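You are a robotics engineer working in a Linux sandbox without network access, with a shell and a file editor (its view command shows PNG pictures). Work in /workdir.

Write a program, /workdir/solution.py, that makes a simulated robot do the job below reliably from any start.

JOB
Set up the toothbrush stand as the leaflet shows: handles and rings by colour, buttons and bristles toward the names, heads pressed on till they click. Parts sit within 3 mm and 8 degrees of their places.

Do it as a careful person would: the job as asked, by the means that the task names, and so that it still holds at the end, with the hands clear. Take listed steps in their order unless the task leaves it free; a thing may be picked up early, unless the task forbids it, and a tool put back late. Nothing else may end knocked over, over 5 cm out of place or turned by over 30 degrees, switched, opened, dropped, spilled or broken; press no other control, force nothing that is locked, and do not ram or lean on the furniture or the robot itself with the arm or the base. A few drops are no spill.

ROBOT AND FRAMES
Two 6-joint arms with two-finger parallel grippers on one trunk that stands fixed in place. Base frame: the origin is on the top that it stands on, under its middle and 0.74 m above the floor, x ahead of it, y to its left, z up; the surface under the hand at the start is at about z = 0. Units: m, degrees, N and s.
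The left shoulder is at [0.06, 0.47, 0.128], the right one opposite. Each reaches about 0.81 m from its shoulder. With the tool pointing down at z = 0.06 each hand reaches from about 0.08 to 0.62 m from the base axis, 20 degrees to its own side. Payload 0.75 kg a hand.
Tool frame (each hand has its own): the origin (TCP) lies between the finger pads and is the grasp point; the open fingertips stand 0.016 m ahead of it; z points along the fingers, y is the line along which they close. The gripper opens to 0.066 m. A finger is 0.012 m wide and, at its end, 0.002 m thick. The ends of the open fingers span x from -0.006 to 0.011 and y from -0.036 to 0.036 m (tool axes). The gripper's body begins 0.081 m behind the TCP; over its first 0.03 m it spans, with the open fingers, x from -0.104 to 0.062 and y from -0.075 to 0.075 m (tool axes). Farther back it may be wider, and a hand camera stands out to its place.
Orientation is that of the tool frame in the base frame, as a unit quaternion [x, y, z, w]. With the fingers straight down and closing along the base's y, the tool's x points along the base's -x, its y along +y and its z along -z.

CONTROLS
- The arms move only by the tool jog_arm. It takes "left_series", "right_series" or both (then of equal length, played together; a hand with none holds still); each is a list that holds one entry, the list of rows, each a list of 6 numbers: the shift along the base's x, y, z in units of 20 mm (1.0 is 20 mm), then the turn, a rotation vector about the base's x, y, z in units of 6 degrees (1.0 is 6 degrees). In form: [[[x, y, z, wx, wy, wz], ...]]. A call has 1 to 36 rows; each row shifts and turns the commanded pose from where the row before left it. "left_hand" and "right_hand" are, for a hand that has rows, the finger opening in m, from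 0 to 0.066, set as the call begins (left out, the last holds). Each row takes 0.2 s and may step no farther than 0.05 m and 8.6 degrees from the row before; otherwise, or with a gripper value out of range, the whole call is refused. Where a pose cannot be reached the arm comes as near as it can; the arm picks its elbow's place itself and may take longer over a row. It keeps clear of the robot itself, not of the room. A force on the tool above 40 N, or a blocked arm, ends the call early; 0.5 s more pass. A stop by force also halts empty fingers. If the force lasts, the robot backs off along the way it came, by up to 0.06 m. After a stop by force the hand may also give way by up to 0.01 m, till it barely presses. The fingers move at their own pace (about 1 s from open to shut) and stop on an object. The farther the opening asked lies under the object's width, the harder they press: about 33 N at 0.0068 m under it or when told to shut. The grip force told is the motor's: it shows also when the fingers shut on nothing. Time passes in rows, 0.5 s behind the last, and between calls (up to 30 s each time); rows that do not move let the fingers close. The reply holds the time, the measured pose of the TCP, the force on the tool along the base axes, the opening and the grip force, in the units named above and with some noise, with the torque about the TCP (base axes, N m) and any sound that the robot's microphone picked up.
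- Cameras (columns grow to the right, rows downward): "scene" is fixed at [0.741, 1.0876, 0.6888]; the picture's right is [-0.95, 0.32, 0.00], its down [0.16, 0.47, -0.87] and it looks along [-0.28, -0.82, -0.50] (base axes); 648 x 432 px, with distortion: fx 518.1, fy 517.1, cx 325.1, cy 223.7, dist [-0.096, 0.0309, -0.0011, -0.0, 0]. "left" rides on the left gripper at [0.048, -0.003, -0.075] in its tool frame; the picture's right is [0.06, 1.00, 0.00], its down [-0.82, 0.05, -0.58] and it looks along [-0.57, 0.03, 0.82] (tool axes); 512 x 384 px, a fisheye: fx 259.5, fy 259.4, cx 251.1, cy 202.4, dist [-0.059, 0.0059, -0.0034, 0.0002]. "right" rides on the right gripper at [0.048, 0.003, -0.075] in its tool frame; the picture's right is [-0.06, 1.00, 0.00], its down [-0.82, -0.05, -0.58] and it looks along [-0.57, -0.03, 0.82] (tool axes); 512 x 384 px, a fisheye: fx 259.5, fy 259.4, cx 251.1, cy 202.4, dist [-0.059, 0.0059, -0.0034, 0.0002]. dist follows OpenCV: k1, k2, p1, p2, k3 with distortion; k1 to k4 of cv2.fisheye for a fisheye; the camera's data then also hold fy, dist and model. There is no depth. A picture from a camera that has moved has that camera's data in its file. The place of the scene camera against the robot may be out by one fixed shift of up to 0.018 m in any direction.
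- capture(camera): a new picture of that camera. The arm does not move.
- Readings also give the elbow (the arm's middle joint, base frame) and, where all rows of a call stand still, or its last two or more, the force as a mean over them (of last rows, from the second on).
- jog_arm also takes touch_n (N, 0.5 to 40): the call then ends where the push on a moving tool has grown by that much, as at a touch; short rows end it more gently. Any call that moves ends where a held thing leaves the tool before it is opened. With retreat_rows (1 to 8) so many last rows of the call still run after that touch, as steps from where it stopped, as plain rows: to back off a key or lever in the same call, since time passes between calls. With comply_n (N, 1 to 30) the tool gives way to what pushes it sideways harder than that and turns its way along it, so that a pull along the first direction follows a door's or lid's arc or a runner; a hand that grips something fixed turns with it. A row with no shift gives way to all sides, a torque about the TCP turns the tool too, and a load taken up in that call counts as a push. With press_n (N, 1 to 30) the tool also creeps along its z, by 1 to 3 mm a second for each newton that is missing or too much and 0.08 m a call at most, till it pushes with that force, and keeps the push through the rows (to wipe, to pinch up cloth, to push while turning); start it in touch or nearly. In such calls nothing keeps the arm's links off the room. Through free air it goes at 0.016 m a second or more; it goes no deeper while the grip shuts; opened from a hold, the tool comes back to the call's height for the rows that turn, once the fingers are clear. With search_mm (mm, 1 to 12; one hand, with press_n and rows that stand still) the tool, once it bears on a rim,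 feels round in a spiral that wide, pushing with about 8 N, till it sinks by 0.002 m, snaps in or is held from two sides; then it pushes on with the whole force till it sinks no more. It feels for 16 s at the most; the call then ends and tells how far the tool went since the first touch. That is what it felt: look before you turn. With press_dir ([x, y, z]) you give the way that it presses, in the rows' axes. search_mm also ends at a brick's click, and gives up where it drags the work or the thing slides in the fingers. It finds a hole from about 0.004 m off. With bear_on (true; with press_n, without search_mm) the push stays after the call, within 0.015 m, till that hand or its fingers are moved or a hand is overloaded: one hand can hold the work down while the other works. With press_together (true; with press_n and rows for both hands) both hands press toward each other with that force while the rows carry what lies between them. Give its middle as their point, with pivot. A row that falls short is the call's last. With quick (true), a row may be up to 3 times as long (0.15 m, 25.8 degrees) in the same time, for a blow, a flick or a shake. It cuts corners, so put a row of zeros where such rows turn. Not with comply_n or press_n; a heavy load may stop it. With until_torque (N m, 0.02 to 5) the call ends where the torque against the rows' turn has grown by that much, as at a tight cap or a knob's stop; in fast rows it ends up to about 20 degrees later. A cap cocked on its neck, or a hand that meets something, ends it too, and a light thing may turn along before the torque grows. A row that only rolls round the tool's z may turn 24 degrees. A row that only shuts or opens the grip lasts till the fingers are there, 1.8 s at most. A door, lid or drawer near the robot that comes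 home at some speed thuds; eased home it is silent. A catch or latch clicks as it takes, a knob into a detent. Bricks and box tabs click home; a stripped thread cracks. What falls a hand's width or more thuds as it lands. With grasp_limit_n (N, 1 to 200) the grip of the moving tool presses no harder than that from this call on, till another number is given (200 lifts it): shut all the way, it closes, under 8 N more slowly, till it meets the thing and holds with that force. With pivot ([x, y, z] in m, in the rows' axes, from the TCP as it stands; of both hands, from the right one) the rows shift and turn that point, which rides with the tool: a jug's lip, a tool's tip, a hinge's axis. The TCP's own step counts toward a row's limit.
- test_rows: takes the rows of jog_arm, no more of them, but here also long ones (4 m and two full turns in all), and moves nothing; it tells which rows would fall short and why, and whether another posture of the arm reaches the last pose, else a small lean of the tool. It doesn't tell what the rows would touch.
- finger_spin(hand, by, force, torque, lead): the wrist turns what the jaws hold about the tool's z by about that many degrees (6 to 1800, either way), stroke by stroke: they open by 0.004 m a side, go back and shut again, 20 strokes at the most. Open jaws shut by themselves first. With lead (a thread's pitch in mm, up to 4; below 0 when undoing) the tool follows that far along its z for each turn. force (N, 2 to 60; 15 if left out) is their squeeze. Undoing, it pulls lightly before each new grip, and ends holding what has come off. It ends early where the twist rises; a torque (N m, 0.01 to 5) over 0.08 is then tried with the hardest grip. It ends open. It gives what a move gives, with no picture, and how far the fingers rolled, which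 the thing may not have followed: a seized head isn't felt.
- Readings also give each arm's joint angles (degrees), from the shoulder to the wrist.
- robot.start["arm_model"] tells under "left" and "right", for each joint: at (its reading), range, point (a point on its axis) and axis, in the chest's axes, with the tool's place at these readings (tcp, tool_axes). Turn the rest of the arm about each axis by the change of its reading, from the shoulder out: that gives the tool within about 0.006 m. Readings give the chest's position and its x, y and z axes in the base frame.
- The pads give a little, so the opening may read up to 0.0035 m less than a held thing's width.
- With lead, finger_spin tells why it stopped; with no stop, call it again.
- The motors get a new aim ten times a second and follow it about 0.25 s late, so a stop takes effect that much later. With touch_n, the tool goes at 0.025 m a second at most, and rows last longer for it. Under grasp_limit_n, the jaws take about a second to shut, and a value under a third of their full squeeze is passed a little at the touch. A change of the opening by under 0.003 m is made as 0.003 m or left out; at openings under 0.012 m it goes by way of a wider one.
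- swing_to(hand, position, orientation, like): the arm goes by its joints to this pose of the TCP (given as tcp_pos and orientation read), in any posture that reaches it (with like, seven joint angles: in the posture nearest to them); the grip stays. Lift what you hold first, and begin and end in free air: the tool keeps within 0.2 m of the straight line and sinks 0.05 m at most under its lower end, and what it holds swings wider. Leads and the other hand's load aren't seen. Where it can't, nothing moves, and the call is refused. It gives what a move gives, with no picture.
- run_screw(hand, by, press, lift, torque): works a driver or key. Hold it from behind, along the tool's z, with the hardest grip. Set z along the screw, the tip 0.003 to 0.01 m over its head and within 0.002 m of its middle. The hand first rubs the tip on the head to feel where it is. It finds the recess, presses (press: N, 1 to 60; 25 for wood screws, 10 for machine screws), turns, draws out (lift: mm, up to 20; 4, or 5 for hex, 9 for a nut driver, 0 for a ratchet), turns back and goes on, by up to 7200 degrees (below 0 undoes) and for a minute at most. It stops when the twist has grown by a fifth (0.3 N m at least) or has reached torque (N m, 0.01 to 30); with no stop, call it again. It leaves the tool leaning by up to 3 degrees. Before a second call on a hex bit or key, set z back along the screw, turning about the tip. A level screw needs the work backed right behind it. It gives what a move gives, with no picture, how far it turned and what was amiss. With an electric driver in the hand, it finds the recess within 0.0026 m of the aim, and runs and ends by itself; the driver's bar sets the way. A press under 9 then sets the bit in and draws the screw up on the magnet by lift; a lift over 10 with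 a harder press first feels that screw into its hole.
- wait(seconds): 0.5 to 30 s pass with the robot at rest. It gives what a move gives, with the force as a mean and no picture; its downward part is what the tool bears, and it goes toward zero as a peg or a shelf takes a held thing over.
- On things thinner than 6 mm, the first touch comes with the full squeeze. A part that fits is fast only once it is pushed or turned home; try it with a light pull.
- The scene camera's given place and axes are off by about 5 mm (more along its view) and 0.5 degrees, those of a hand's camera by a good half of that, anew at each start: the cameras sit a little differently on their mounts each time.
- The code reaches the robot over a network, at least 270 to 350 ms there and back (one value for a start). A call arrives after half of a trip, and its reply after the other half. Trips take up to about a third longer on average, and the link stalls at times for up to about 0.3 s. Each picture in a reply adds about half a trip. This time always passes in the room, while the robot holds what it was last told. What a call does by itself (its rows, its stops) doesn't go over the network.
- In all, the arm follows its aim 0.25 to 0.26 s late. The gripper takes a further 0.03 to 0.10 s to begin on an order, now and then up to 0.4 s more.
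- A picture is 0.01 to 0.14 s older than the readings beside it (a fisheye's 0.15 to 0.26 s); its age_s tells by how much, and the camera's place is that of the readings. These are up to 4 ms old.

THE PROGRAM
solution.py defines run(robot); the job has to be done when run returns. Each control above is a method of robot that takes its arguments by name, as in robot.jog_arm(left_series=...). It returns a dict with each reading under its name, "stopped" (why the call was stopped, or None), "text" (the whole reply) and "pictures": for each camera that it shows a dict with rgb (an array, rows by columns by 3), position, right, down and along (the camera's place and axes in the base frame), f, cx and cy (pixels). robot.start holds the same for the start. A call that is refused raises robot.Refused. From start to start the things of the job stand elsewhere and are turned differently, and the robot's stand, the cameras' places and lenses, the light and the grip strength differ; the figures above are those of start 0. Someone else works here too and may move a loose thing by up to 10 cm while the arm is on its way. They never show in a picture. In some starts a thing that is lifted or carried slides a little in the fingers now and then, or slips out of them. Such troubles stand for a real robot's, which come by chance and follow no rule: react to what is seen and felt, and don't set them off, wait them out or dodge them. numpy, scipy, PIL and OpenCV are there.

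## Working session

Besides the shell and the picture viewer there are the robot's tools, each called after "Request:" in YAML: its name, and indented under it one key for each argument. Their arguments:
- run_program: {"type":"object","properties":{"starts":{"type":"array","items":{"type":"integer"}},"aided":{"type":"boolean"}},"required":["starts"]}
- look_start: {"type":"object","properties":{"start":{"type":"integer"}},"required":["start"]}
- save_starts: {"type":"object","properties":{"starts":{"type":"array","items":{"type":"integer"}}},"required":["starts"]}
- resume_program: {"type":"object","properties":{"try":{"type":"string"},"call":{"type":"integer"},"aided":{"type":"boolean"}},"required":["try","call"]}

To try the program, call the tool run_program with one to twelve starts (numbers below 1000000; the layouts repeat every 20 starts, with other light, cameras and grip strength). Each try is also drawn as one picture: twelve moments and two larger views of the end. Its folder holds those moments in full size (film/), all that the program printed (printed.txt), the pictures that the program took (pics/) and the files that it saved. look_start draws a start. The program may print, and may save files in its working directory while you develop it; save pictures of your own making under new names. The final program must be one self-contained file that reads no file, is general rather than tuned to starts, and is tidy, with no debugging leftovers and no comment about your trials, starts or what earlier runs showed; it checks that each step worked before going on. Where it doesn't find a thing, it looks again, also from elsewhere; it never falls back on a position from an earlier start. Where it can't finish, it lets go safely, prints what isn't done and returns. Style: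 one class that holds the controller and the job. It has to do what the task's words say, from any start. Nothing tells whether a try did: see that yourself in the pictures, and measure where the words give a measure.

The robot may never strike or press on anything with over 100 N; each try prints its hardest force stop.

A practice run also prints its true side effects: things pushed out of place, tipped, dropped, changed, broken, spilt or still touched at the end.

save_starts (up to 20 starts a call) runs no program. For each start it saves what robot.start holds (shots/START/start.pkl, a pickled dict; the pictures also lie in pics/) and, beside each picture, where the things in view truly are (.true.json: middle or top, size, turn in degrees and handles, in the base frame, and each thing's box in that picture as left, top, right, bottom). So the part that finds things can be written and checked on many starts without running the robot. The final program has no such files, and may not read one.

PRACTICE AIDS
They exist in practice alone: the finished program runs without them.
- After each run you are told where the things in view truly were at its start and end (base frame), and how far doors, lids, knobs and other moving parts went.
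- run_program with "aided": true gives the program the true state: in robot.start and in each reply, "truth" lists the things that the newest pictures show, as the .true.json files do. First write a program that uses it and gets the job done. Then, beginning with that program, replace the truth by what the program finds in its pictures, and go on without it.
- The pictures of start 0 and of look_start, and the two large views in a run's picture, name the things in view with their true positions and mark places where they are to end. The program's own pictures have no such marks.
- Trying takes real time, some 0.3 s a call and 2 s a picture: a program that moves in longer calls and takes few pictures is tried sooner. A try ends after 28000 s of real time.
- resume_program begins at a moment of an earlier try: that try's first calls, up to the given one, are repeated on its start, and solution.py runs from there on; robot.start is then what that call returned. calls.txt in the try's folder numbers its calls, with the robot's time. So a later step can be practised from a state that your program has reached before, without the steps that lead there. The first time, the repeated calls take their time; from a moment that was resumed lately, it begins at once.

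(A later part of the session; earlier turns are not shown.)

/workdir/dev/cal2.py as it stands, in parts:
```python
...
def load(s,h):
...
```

View /workdir/runs/043_start224/film.png

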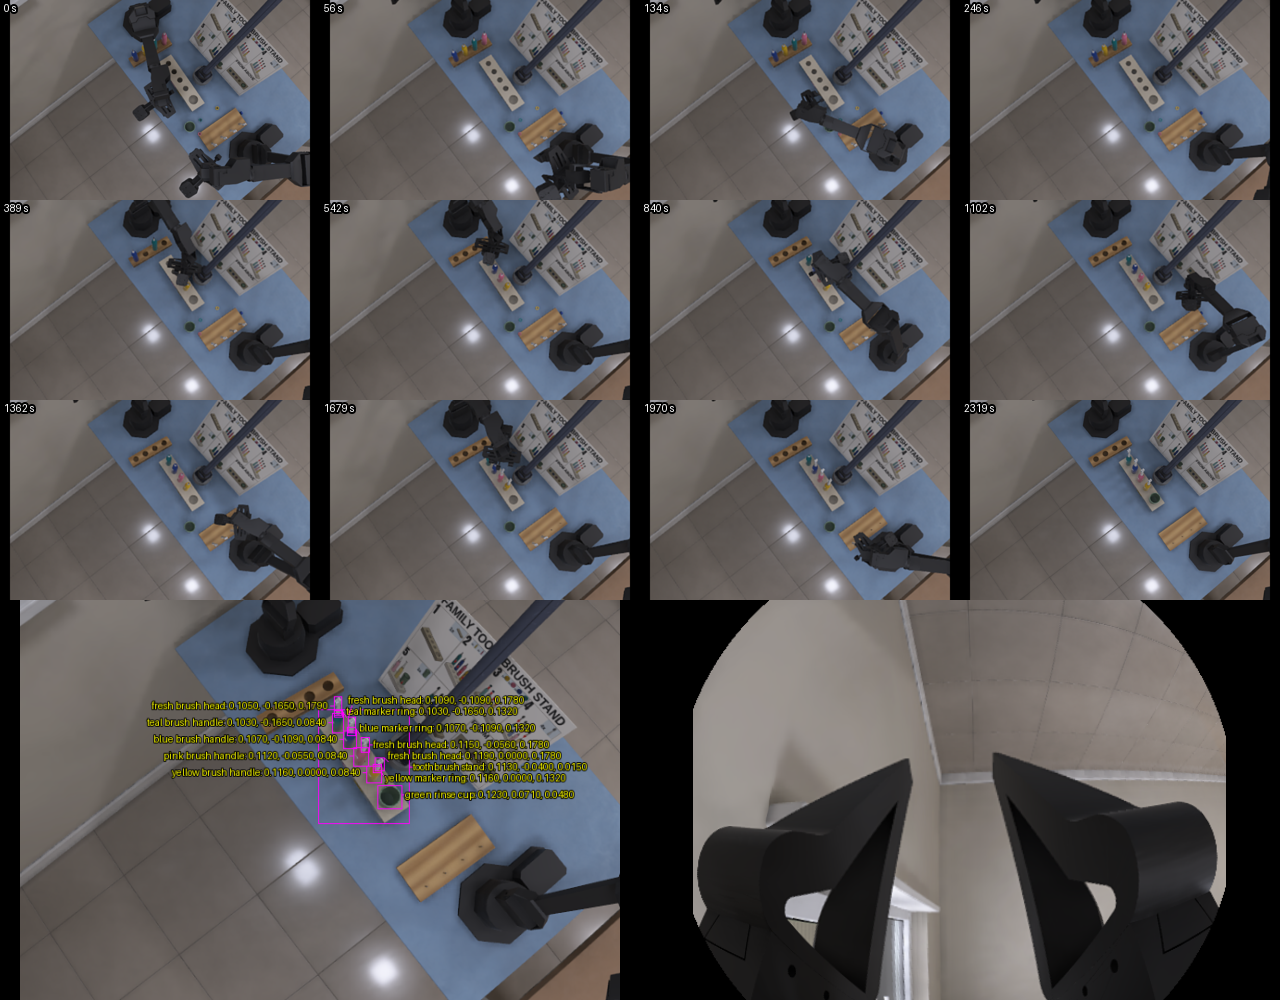

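```bash
cd /workdir; sed -n 140,430p src/30_filter.py
```

```text
        self.covariance = (self.covariance + self.covariance.T) / 2
        for owner in (*self.arms.values(), self.scene):
            owner.error = owner.error + step[owner.slot]
        for thing in self.things:
            thing.T = nudged(thing.T, step[thing.slot])

    def joint_error(self, hand, q):
        error = self.arms[hand].error
        total = error[OFFSETS].copy()
        total[FLEXING] += error[FLEX] * self.flex_load(hand, q)
        return total

    @staticmethod
    def flex_load(hand, q):
        return weight_torque(hand, q)[FLEXING] - [8.0, 4.3, 0.0]

    def true_joints(self, hand, q=None):
        q = self.arms[hand].q if q is None else q
        return q + self.joint_error(hand, q)

    def tool(self, hand, q=None):
        """Where the tool truly is, now or at the joint readings q."""
        return nudged(forward(hand, self.true_joints(hand, q)), self.arms[hand].error[WANDER])

    def tool_slope(self, hand, q=None):
        """How the tool's true pose changes with the filter's state."""
        arm = self.arms[hand]
        q = arm.q if q is None else q
        J = jacobian(hand, self.true_joints(hand, q))
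        slope = np.zeros((6, len(self.covariance)))
        slope[:, arm.slot] = np.hstack([J, J[:, FLEXING] * self.flex_load(hand, q), np.zeros((6, 6)), np.eye(6)])
        return slope

    def mount(self, hand):
        """The camera's pose in the tool's frame."""
        return nudged(self.arms[hand].mount, self.arms[hand].error[MOUNT])

    def where(self, thing):
        return self.tool(thing.hand) @ thing.T if thing.hand else thing.T

    def thing_slope(self, thing):
        slope = np.zeros((6, len(self.covariance)))
        if thing.hand:
            tool = self.tool(thing.hand)
            slope = lever(tool[:3, :3] @ thing.T[:3, 3]) @ self.tool_slope(thing.hand)
        if thing.slot:
            slope[:, thing.slot] = np.kron(np.eye(2), tool[:3, :3]) if thing.hand else np.eye(6)
        return slope

    def aim_view(self, view):
        """Sets the view's pose from the filter and returns how it changes with the state."""
        if view.name == 'scene':
            view.T = nudged(view.given, self.scene.error)
            slope = np.zeros((6, len(self.covariance)))
            slope[:, self.scene.slot] = np.eye(6)
            return slope
        arm, q = self.arms[view.name], view.stances[view.name][0]
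        tool = self.tool(view.name, q)
        view.T = tool @ self.mount(view.name)
        slope = lever(view.T[:3, 3] - tool[:3, 3]) @ self.tool_slope(view.name, q)
        slope[:, arm.slot][:, MOUNT] = np.kron(np.eye(2), tool[:3, :3])
        return slope

    def seeming_slope(self, view, thing):
        """How the pose in which a view shows a thing changes with the state."""
        camera = self.aim_view(view)
        return self.thing_slope(thing) - lever(self.where(thing)[:3, 3] - view.T[:3, 3]) @ camera

    def seeming_doubt(self, view, thing):
        slope = self.seeming_slope(view, thing)
        return slope @ self.covariance @ slope.T

    # ------------------------------------------------------------ readings and pictures

    def read_pose(self, hand):
        return pose(self.reading[hand + '_tcp_pos'], Rotation.from_quat(self.reading[hand + '_orientation']).as_matrix())

    def read_joints(self, hand):
        q = np.array(self.reading[hand + '_joint angles'])[[0, 1, 3, 4, 5, 6]] * JOINT_SIGNS[hand] * DEG
        weight = np.array([1e4] * 3 + [1e3] * 3)
        A = np.vstack([jacobian(hand, q) * weight[:, None], 2e3 * np.eye(6)])
        miss = np.r_[gap(forward(hand, q), self.read_pose(hand)) * weight, np.zeros(6)]
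        return q + np.linalg.lstsq(A, miss, rcond=None)[0]

    def take_reading(self, reply):
        self.reading = reply
        clicked = any(sound in str(reply.get('heard')) for sound in ('snap', 'click'))
        for hand, arm in self.arms.items():
            arm.q, arm.opening = self.read_joints(hand), reply[hand + '_gripper_width']
            head = arm.load
            if clicked and head and head.kind == 'head' and not head.clicked and self.engaged(head, 0.015):
                head.clicked, head.rest = True, self.where(head)

    @staticmethod
    def given_pose(picture):
        axes = np.array([picture['right'], picture['down'], picture['along']], float).T
        return pose(picture['position'], Rotation.from_matrix(axes).as_matrix())

    def capture(self, camera):
        view = self.new_view(camera, self.robot.capture(camera=camera)['pictures'][camera])
        self.views = self.views[-13:] + [view]
        return view

    def new_view(self, camera, picture):
        view = Record(name=camera, image=np.asarray(picture['rgb'], np.float32), given=self.given_pose(picture),
                      focal=np.array([picture['f'], picture.get('fy', picture['f'])]),
                      centre=np.array([picture['cx'], picture['cy']]), fisheye=picture.get('model') == 'fisheye',
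                      dist=np.array(picture.get('dist', np.zeros(5)), float), veto=False)
        if camera in self.arms:
            arm = self.arms[camera]
            arm.q = joints_near(camera, view.given @ inverse(arm.mount), arm.q, 0.01)
            kept = 0 if arm.pictured is None else np.exp(-np.linalg.norm(arm.q - arm.pictured) / 0.4 - 0.02)
            wander = np.arange(len(self.covariance))[arm.slot][WANDER]
            arm.error[WANDER] *= kept
            self.covariance[wander, :] *= kept
            self.covariance[:, wander] *= kept
            self.covariance[wander, wander] += (1 - kept ** 2) * WANDER_SPREAD ** 2
            arm.pictured = arm.q
            arm.view = view
        view.stances = {hand: (arm.q, arm.opening) for hand, arm in self.arms.items()}
        self.aim_view(view)
        height, width = view.image.shape[:2]
        view.grid = rays(view, np.stack(np.meshgrid(np.arange(1.5, width, 4), np.arange(1.5, height, 4)), -1)) @ view.T[:3, :3]
        self.mask_robot(view)
        self.sort_colours(view)
        return view

    def hand_mask(self, view, opening):
        """Pixels of a hand's camera that show its fingers or nothing."""
        rim = (cv2.blur(view.image.max(2), (5, 5)) < 12).astype(np.uint8)
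        labels = cv2.connectedComponents(rim)[1]
        mask = rim * np.isin(labels, labels[[0, 0, -1, -1], [0, -1, 0, -1]])
        tool = view.T @ inverse(self.mount(view.name))
        for hull in FINGER_HULLS:
            for side in (-1, 1):
                self.draw_hull(mask, view, carry(tool, (hull + [0, opening / 2, 0]) * [1, side, 1]))
        return mask

    def mask_robot(self, view):
        """Finds the pixels that show the robot or nothing, and how far off it is there."""
        depth = np.full(view.image.shape[:2], FAR, np.float32)
        balls = np.vstack([POST_BALLS] + [part for hand, (q, opening) in view.stances.items()
                                          for part in self.robot_balls(hand, q, opening)[2 * (hand == view.name):]])
        near = np.linalg.norm(balls[:, :3] - view.T[:3, 3], axis=1) - balls[:, 3]
        self.draw_balls(depth, view, balls[np.argsort(-near)], -np.sort(-near))
        if view.name in self.arms:
            depth[self.hand_mask(view, view.stances[view.name][1]) > 0] = 0
        depth[:2] = depth[-2:] = depth[:, :2] = depth[:, -2:] = 0
        view.depth = cv2.erode(depth, np.ones((5, 5), np.uint8))
        view.blocked = (view.depth < FAR).astype(np.uint8)

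    @staticmethod
    def draw_hull(mask, view, corners):
        t = np.linspace(0, 1, 4)[:, None, None, None]
        uv = project(view, (corners[:, None] * t + corners * (1 - t)).reshape(-1, 3))
        cv2.fillConvexPoly(mask, cv2.convexHull(np.round(uv * 8).astype(np.int32)), 1, shift=3)

    @staticmethod
    def solid_depth(view, corners):
        """How far off a large convex solid is at each pixel, by way of a coarse grid of rays."""
        planes = ConvexHull(carry(inverse(view.T), corners)).equations
        slope = view.grid @ planes[:, :3].T
        meets = -planes[:, 3] / np.where(slope == 0, 1e-9, slope)
        enters = np.where(slope < 0, meets, 0).max(-1).clip(0)
        depth = np.where(enters < np.where(slope > 0, meets, FAR).min(-1), enters, FAR)
        return cv2.resize(depth, view.image.shape[1::-1], interpolation=cv2.INTER_NEAREST)

    @staticmethod
    def draw_balls(mask, view, balls, values=1.0):
        local = carry(inverse(view.T), balls[:, :3])
        distance = np.linalg.norm(local, axis=1)
        ahead = local[:, 2] > (0.15 if view.fisheye else 0.6) * distance
        rows = np.c_[pixels(view, local), np.minimum(balls[:, 3] / distance * view.focal[0], 400), values + 0 * distance]
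        for u, v, radius, value in rows[ahead]:
            cv2.circle(mask, (int(u * 8), int(v * 8)), int(radius * 8.6), value, -1, shift=3)

    def robot_balls(self, hand, q, opening):
        """The gripper, the forearm, the upper arm and the base of an arm, at the joint readings q."""
        balls = tool_balls(opening)
        upper, fore = (np.c_[links, np.full(len(links), LINK_RADIUS)] for links in arm_balls(hand, self.true_joints(hand, q)))
        return np.c_[carry(self.tool(hand, q), balls[:, :3]), balls[:, 3]], fore, upper, BASE_BALLS + np.r_[SHOULDER[hand], 0]

    def balls_of(self, thing):
        balls = PART_BALLS.get(thing.kind, PEG_BALLS)
        return np.c_[carry(self.where(thing), balls[:, :3]), balls[:, 3]]

    def hidden_mask(self, view, thing, skip=()):
        """Pixels where something may stand in front of this thing."""
        reach = self.depth_of(view, thing)
        mask = (view.depth < reach).astype(np.uint8)
        for other in self.things:
            if other is thing or other.lost or other in skip:
                continue
            if other.kind in PART_BALLS and (thing.kind in SLABS or self.in_front(view, other, thing)):
                self.draw_balls(mask, view, self.balls_of(other))
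            elif other.kind == 'leaflet' and (reach < FAR or self.in_front(view, other, thing)):
                mask |= self.solid_depth(view, carry(other.T, LEAFLET_BULK)) < reach
        return mask

    # ------------------------------------------------------------ fitting outlines

    def fit(self, view, thing, T, prior, start=None):
        """Fits a thing's outline to the edges in a view, from near pose T whose covariance is prior."""
        blocked = self.hidden_mask(view, thing) if thing.slot else np.zeros_like(view.blocked)
        firm = np.zeros((7, 7))
        firm[:6, :6], firm[6, 6] = np.linalg.inv(prior + 1e-10 * np.eye(6)), (0.7 if thing.hand == view.name and thing.kind == 'head' else 0.2) ** -2
        x = np.r_[np.zeros(6) if start is None else start, 0]
        for reach in (7, 5, 4, 3, 2, 2):
            now = nudged(T, x[:6])
            eye = carry(inverse(now), view.T[:3, 3])
            if thing.slot:
                step = 2.5 * np.linalg.norm(eye) / view.focal[0]
                points, along, outward, kinds = outline(thing.kind, eye, step)
            else:
                points, along, outward, kinds = finger_outline(self.arms[thing.hand].opening)
            points, along, outward = carry(now, points), along @ now[:3, :3].T, outward @ now[:3, :3].T
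            uv = project(view, points)
            slope = (project(view, points[:, None] + 1e-5 * np.eye(3)) - uv[:, None]) / 1e-5
            normals = unit(np.einsum('ni,nij->nj', along, slope)[:, ::-1] * [1, -1])
            pull = np.einsum('nij,nj->ni', slope, normals)
            sign = np.where((pull * outward).sum(1) < 0, -1, 1)[:, None]
            shown = (sample(1 - blocked.astype(np.float32), uv) > 0.9) & self.exposed(thing, points, view.T[:3, 3])
            if shown.sum() < 12:
                return None
            uv, normals, pull, kinds = uv[shown], (normals * sign)[shown], (pull * sign)[shown], kinds[shown]
            J = np.c_[pull, np.cross(points[shown] - now[:3, 3], pull), kinds > 0]
            miss, strength = find_edges(view.image, uv, normals, reach, (kinds == 3) * 1.0 - (kinds == 2))
            miss = miss - x[6] * J[:, 6]
            trust = np.clip(strength / 8 - 0.25, 0, 1) / 0.4 ** 2
            step = np.zeros(7)
            for _ in range(4):
                weight = trust / (1 + ((miss - J @ step) / (0.25 * reach)) ** 2) ** 2
                step = np.linalg.solve(J.T @ (J * weight[:, None]) + firm, J.T @ (weight * miss) - firm @ x)
            x = x + step
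        miss = miss - J @ step
        info = J.T @ (J * weight[:, None])
        pulled = J.T @ (weight * (miss + J @ x))
        grow = info[:6, 6] / (info[6, 6] + firm[6, 6])
        good = (np.abs(miss) < 0.8) & (strength > 3)
        return Record(nudge=x[:6], info=info[:6, :6] - np.outer(grow, info[6, :6]), pull=pulled[:6] - grow * pulled[6],
                      support=good.mean(), count=good.sum(), good=good, normals=normals)

    def exposed(self, thing, points, eye):
        """Which of these points of a thing are not sunk in a slab or hidden behind its edge."""
        free = np.ones(len(points), bool)
        for slab in self.things if thing.kind in PROFILES else ():
            if slab.kind in SLABS and not slab.lost:
                top = SLABS[slab.kind][2]
                low = points[:, 2] < top - 0.0015
                through = points + (eye - points) * ((top - points[:, 2]) / np.maximum(eye[2] - points[:, 2], 1e-3))[:, None]
                for place in (points, through):
                    free &= ~(low & (np.abs(carry(inverse(slab.T), place)[:, :2]) < SLABS[slab.kind][:2] / 2).all(1))
        return free

    def absorb(self, view, thing, fit, limit=None):
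        """Feeds a fit to the filter, unless it is more at odds with it than limit."""
        slope = self.seeming_slope(view, thing)
        size = 0.02 * np.linalg.norm(fit.nudge[:3]) + 0.003 * np.linalg.norm(fit.nudge[3:])
        distance = np.linalg.norm(self.where(thing)[:3, 3] - view.T[:3, 3])
        floor = np.square([0.0001 + 0.0004 * distance + size] * 3 + [0.06 * DEG + 5 * size] * 3)
        floor[3:] += (3 * DEG) ** 2 * (thing.kind == 'head' and thing.hand == view.name)
        axis = np.r_[0, 0, 0, self.where(thing)[:3, 2]] * (thing.kind == 'head')
        soften = np.linalg.inv(np.eye(6) + fit.info @ (np.diag(floor) + (15 * DEG) ** 2 * np.outer(axis, axis)))
        scale = np.array([1e-3] * 3 + [1e-2] * 3)
        values, vectors = np.linalg.eigh(soften @ fit.info * np.outer(scale, scale))
        root, vectors = np.sqrt(values[values > 1e-4]), vectors[:, values > 1e-4]
        H, miss = (vectors * root).T / scale @ slope, vectors.T @ (soften @ fit.pull * scale) / root
        fit.odds = miss @ np.linalg.solve(H @ self.covariance @ H.T + np.eye(len(miss)), miss)
        if limit and fit.odds > limit:
            return False
        # A hand sees what it holds alike every time, so that further pictures add nothing.
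        if not (thing.slot and thing.hand == view.name and thing.steady > 1 and fit.odds < 10):
            self.correct(H, miss)
        thing.steady += 1
        self.aim_view(view)
        return True

    def fit_fingers(self, view):
        """Finds how the camera sits on its hand from the edges of the fingers."""
        fingers = Record(kind='fingers', hand=view.name, T=np.eye(4), slot=None, steady=0)
        prior, tool = self.seeming_doubt(view, fingers), self.tool(view.name)
        unsure = np.trace(prior[:3, :3]) > 0.002 ** 2
        starts = [np.r_[tool[:3, :3] @ [x, y, z], 0, 0, 0] for x in (-0.004, 0, 0.004) for y in (-0.004, 0, 0.004)
                  for z in (-0.005, 0, 0.005)] if unsure else [None]
        fits = [fit for fit in (self.fit(view, fingers, tool, prior, start) for start in starts) if fit]
        best = max(fits, key=lambda fit: fit.count, default=None)
        found = bool(best) and best.support > 0.7 and self.absorb(view, fingers, best, 60)
        self.mask_robot(view)
        return found
```

```bash
cd /workdir; cat dev/sheet.py; cat dev/calls.py; ls runs/043_start224/pics/*.png | tail -12 | xargs -n1 basename | tr '\n' ' '; ls runs/043_start225/pics/*.png | wc -l; cat dev/trace.py | head -120
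```

```text
import sys,glob,cv2,numpy as np
run=sys.argv[1]; ims=[]
for n in sys.argv[2:]:
    p=glob.glob(f'/workdir/runs/{run}/pics/{int(n):03d}_*.png')[0]
    im=cv2.resize(cv2.imread(p),(512,384)); cv2.putText(im,p.split('/')[-1],(5,20),0,0.6,(0,255,255),2); ims.append(im)
while len(ims)%3: ims.append(np.zeros_like(ims[0]))
cv2.imwrite('/tmp/s.png',np.vstack([np.hstack(ims[i:i+3]) for i in range(0,len(ims),3)]))
import pickle,sys,numpy as np
L=pickle.load(open(f'/workdir/runs/{sys.argv[1]}/log.pkl','rb'))
for i in range(int(sys.argv[2])-1,int(sys.argv[3])):
    n,kw,r,_=L[i]
    if n!='jog_arm': print(i+1,n,kw.get('camera','')); continue
    h='left' if 'left_series' in kw else 'right'; rows=np.array(kw[h+'_series'][0])
    extra=[l[:230] for l in r['text'].split('\n') if not l.startswith(('clock','left_','right_','chest','left joints allow','right joints allow','stops so far', 'hardest press'))]
    print(i+1,h[0],len(rows),r[h+'_tcp_pos'],np.array(r[h+'_joint angles'])[[0,1,3,4,5,6]].round().astype(int),r[h+'_ft_force'],r[h+'_gripper_width'],*extra)
809_left.png 814_left.png 816_left.png 818_left.png 820_left.png 822_left.png 835_left.png 837_left.png 840_right.png 842_right.png 846_right.png 848_right.png 348


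# ---- dev: tracing of the whole job
import functools, traceback, os, copy
def _truth_for(job, thing):
    L = [t for t in job.robot.last_truth if kind_of(t) == thing.kind and (thing.kind not in ('handle', 'ring') or t['name'].startswith(thing.hue))]
    c = carry(job.where(thing), [0, 0, LENGTH.get(thing.kind, 0) / 2])
    return min(L, key=lambda t: np.linalg.norm(np.array(t['centre']) - c), default=None), c
def _err(job, thing):
    t, c = _truth_for(job, thing); T = job.where(thing)
    if not t: return ''
    if thing.kind == 'head': c = carry(T, [0, -.0025, .04])
    if thing.kind in SLABS: c = carry(T, [0, 0, SLABS[thing.kind][2] / 2])
    if thing.kind == 'handle': c = carry(T, [0, 0, .074])
    if thing.kind == 'leaflet': c = c + .133 * UP
    s = 'e%s' % ((c - t['centre']) * 1e3).round().astype(int).tolist()
    if thing.kind in FACED + ('stand',): s += 'y%.0f' % (wrap(yaw_of(T) - t['yaw'] * DEG) / DEG)
    if t['tilt'] > 1 or tilt_of(T) > 2 * DEG: s += 't%.0f/%d' % (tilt_of(T) / DEG, t['tilt'])
    return s.replace(' ', '')
def _short(job, t): return (t.hue[0] if t.kind in ('handle', 'ring') else '') + t.kind[:4] + (str(job.heads.index(t)) if t.kind == 'head' else '') + '*' * bool(t.hand)
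def _arg(job, a):
    if isinstance(a, str): return a
    if isinstance(a, Record) and hasattr(a, 'kind'): return _short(job, a)
    return ''
def _wrap(name, after=None):
    inner = getattr(ToothbrushJob, name)
    def f(job, *a, **k):
        if not after: LOG('%d [%ds] %s' % (len(job.robot.log), time.time() - _T0, name), *[_arg(job, x) for x in a])
        r = inner(job, *a, **k)
        if after: after(job, r, *a, **k)
        return r
    setattr(ToothbrushJob, name, f)
_T0 = time.time(); _N = [0]
for _n in ('survey', 'calibrate', 'bring', 'study', 'pick', 'let_go', 'set_down', 'fit_in', 'feel_in', 'press_home', 'recover', 'put_aside', 'confirm'): _wrap(_n)
def _plan(job, p, part, *a, **k):
    LOG('   plan', _short(job, part), p.hand, 'final' if p.final else 'perch' if p.seated else 'relay %s' % p.target[:2, 3].round(3), 'pitch', round(np.arccos(np.clip(-p.G[2, 2], -1, 1)) / DEG * (-1 if p.G[2, 0] > 0 else 1)), 'w', p.width, 'worth %.2f' % p.worth)
_wrap('plan', _plan)
_wrap('find', lambda job, r, t, views, *a: LOG('   find', _short(job, t), r, len(views), 'score %.2f' % job._score, t.T[:3, 3].round(3), _err(job, t) if r else ''))
_wrap('search', lambda job, r, *a: setattr(job, '_score', r[1]))
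def _facing(job, r, view, t, miss, spread): job._faces.append('%s:%+.0f~%.1f%s' % (_short(job, t), miss / DEG, spread / DEG, '' if r else '!'))
_wrap('take_facing', _facing)
_wrap('face_head', lambda job, r, views, h: LOG('   face_head %.2f' % r, _err(job, h)))
def _snap(job, camera):
    _N[0] += 1; os.makedirs('states', exist_ok=True)
    arms = {h: Record(**{k: v for k, v in vars(a).items() if k != 'view'}) for h, a in job.arms.items()}
    S = {k: v for k, v in vars(job).items() if k not in ('robot', 'views', 'arms', 'reading')}; S['arms'] = arms; S['reading'] = {k: v for k, v in job.reading.items() if k != 'pictures'}
    pic = dict(job.robot.picture); pic['rgb'] = cv2.imencode('.png', np.asarray(pic['rgb']))[1]
    pickle.dump(dict(state=S, cam=camera, picture=pic, truth=job.robot.last_truth, call=len(job.robot.log)), open('states/%03d.pkl' % _N[0], 'wb'))
_wrap('capture', lambda job, v, camera: _snap(job, camera))
_track = ToothbrushJob.track
def _tracked(job, view, *wanted):
    job._faces = []
    for t in job.things: t.report = (); t.slid = None
    try: _track(job, view, *wanted)
    finally:
        out = []
        for t in job.things:
            if t.verdict != HIDDEN or t in wanted or t.hand:
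                main = t in wanted or t.hand or t.kind == 'stand' or t.verdict == GONE
                rep = ','.join('%.2f' % x if i < 3 else '%d' % x for i, x in enumerate(t.report))
                out.append('%s:%s' % (_short(job, t), t.verdict[0].upper()) + ('(%s)%s' % (rep, _err(job, t)) if main else '') + ('q%.2f/%.2f' % t.slid if t.slid else ''))
        LOG('   #%d %s' % (_N[0], view.name[0]), *out, *job._faces)
ToothbrushJob.track = _tracked
def _line(job, r, hand, T, point=PAD, step=0, force=0, touching=False, **k):
    part = job.arms[hand].load
    if touching and part and job.offset(part)[0] < .01:
        o = job.offset(part); LOG('      %d touch F%d aside %s above %.1f lean %.1f yaw %.1f miss %s' % (len(job.robot.log), force, (job.aside(part)[:2] * 1e3).round(1), o[1] * 1e3, o[2] / DEG, o[3] / DEG, (job.miss(hand, T, point) * 1e3).round(1)), job.reading[hand + '_ft_force'], job.reading[hand + '_gripper_width'])
_wrap('line', _line)
_wrap('fingers', lambda job, r, hand, w, *a: w == 0 and LOG('   shut', job.arms[hand].opening, job.reading[hand + '_finger_force']))
_study = ToothbrushJob.study
def _studied(job, part):
    _study(job, part); LOG('   in_place', _short(job, part), job.in_place(part), (np.array(job.offset(part)) * [1e3, 1e3, 57.3, 57.3]).round(1), part.facing, _err(job, part))
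ToothbrushJob.study = _studied
class Abort(BaseException): pass
_SB = []
def _note(job, e):
    LOG('SETBACK', len(job.robot.log), e); _SB.append(str(e)[:40])
    if not isinstance(e, Setback): LOG(traceback.format_exc()); _SB.append('EXC')
    if len(_SB) > MAX_SETBACKS: raise Abort
ToothbrushJob.note = _note
MAX_SETBACKS = 16
def run(robot):
    robot = Tap(robot); job = ToothbrushJob(robot); job._faces = []
    try: job.do_job()
    except Abort: print('aborted')
    except Exception:
        LOG(traceback.format_exc()); print(traceback.format_exc()[-300:])
    LOG('END', len(robot.log), _N[0], '%ds' % (time.time() - _T0)); print(len(robot.log), _N[0], '%ds' % (time.time() - _T0), _SB[:6])
    pickle.dump(robot.log, open('log.pkl', 'wb'))
def _touched(job, r, part, aim):
    T = job.where(part); E = upright((0, 0, 0), -yaw_of(T)) @ T; LOG('   touched', (np.array([-E[1, 2], E[0, 2]]) / DEG).round(1))
_wrap('touch_down', _touched); _wrap('rake')
```

```bash
cd /workdir; python dev/sheet.py 043_start224 835 837 840 842 846 848; cp /tmp/s.png /tmp/s1.png; ls runs/043_start225/pics/*.png | xargs -n1 basename | sort -n | sed 's/.png//; s/_left/l/; s/_right/r/' | tr '\n' ' '; python -c "
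import json;print(json.load(open('runs/043_start225/pics/998_right.json')))"
```

```text
000l 000r 000_scene 008l 011r 012_scene 014l 017l 020l 026r 030r 033r 038l 042l 045l 048l 052r 055r 057r 060r 064r 066r 069r 076r 078r 080r 086r 089r 091r 093r 101r 107r 113r 119r 124r 132r 140r 147r 155r 162r 168r 178r 180r 183r 188r 195r 201r 208r 215r 217l 221l 231r 238r 240r 246l 248l 250l 252l 257r 259r 261r 263r 266r 269r 271r 276r 278r 280r 282r 288r 299r 301r 306l 312r 315r 317r 323r 328r 330r 335l 339r 341r 343r 352r 354r 356r 358r 368r 370r 375l 380r 383r 385r 393r 395r 397r 399r 407r 419r 423l 427r 430l 432l 437r 439r 442r 448r 453r 455r 458l 460l 462l 465l 467l 469l 473l 475l 477l 483l 487l 489l 495l 499r 501r 505r 507r 510r 517r 519r 521r 523r 525r 533r 536l 539l 542l 545l 549r 554l 557l 559l 563l 565l 567l 569l 571l 577l 582l 589l 597l 602l 610l 616l 621l 625l 632l 638l 647l 649l 651l 653l 658l 664l 669l 676l 686l 693l 697l 702l 709l 713l 719l 726l 729l 737l 741r 743r 746r 748r 750r 754r 756r 758r 760r 762r 773r 776l 778l 780l 783l 785l 787l 792l 794l 796l 799l 801l 808l 812r 814r 816r 820r 825r 827r 830l 832l 836l 839l 841l 843l 848l 850l 852l 854l 856l 863l 865l 868l 870l 872l 876l 880l 882r 885l 894l 898r 901r 903r 905r 910r 912r 914r 916r 918l 922r 926r 930r 937r 949r 951r 955l 957l 959l 967l 969l 972r 975l 982l 991l 995r 998r 1002r 1004r 1006r 1014r 1016r 1018r 1021r 1023l 1026r 1030r 1040r 1042r 1044r 1048l 1050l 1052l 1058l 1061l 1063r 1066l 1079l 1083r 1087r 1089r 1091r 1096r 1098r 1100r 1102r 1104l 1106l 1109r 1116r 1127r 1129r 1133l 1135l 1137l 1143l 1145l 1147r 1149r 1153l 1159l 1168l 1170l 1172l 1174l 1177l 1180l 1182l 1184l 1192l 1194l 1197r 1199r 1203l 1211l 1221l 1223l 1225l 1227l 1233l 1236l 1240l 1242l 1244l 1249l 1251l 1253l 1255l 1257r 1260l 1267l 1277l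 1279l 1284l 1286l 1288l 1293l 1295l 1297l 1299l 1301l 1307l 1313l 1316r 1332l 1334l 1337r 1340l 1343l 1347r 1351l 1355r 1358l 1360l {'position': [0.2914, -0.1548, 0.1041], 'right': [0.0245, 0.8969, 0.4414], 'down': [0.5531, -0.38, 0.7415], 'along': [0.8328, 0.2259, -0.5054], 'f': 259.5, 'cx': 251.1, 'cy': 202.4, 'fy': 259.4, 'dist': [-0.059, 0.0059, -0.0034, 0.0002], 'model': 'fisheye', 'age_s': 0.247}
```

View /tmp/s1.png

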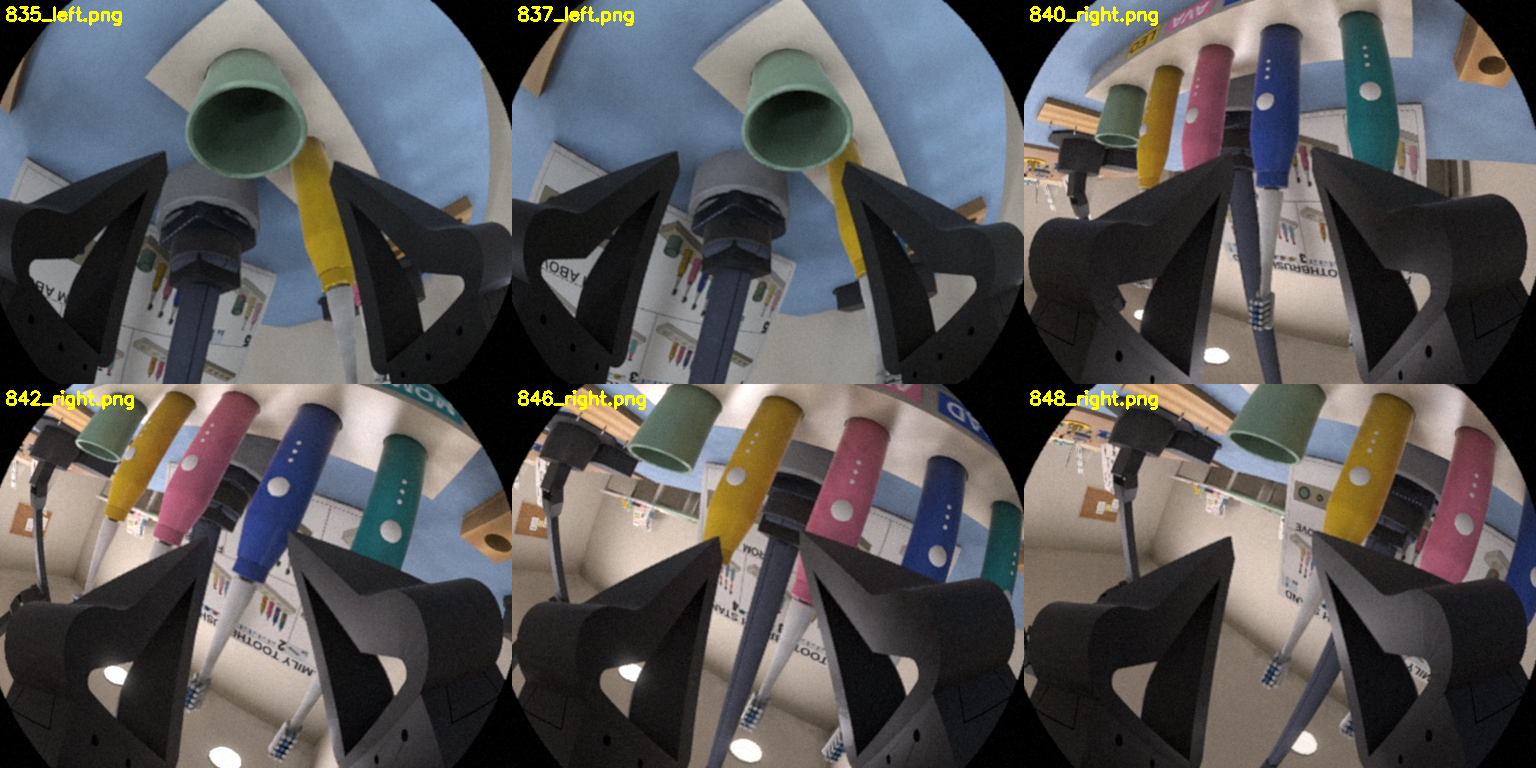

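View /workdir/runs/043_start225/film.png

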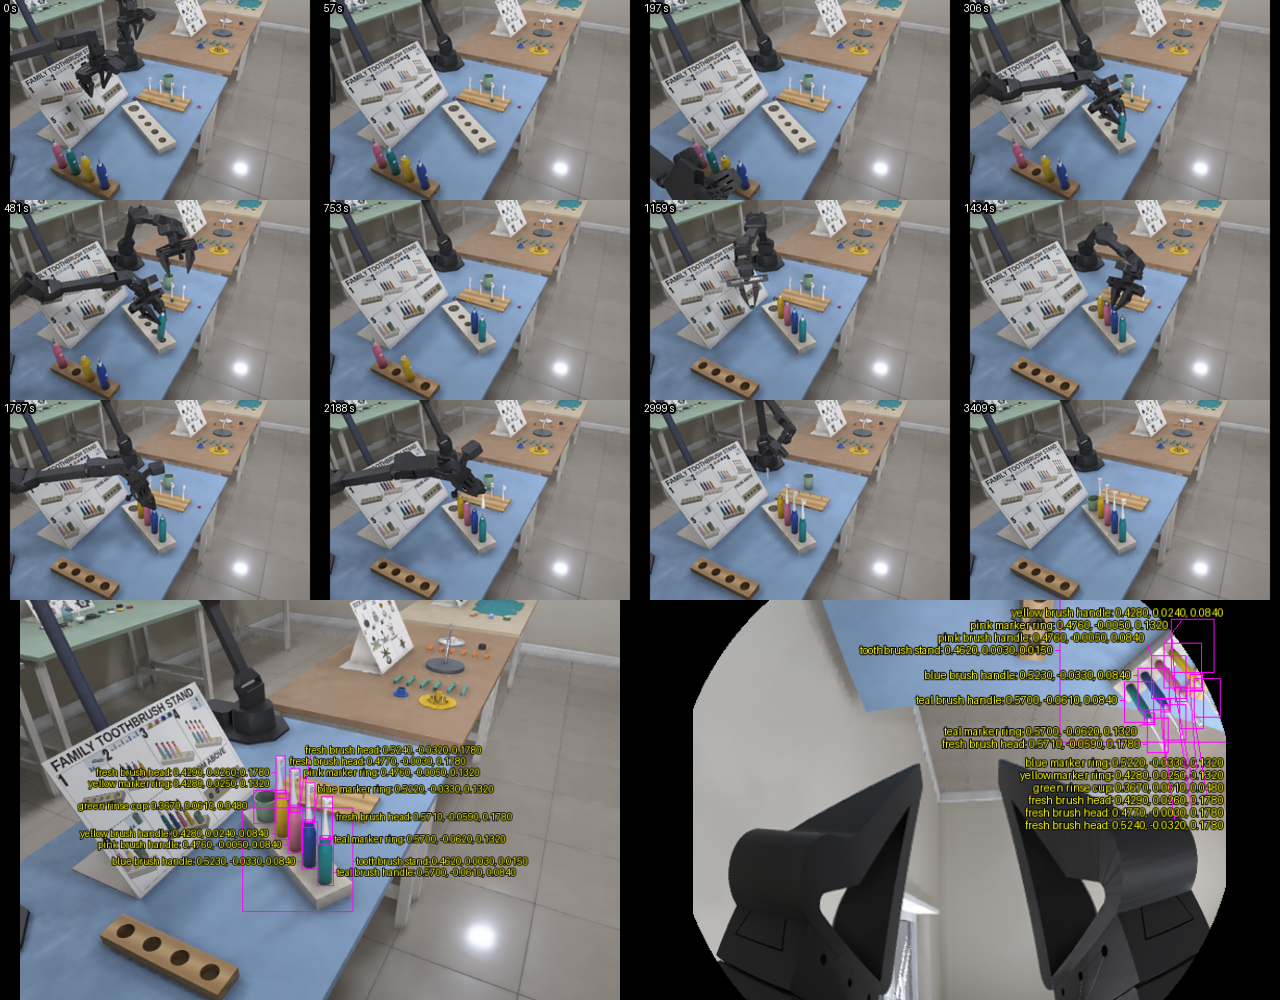

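```bash
cd /workdir; python dev/sheet.py 043_start225 89 93 101 162 217 240 565 571 577; cp /tmp/s.png /tmp/s1.png
```

```text
(no output)
```

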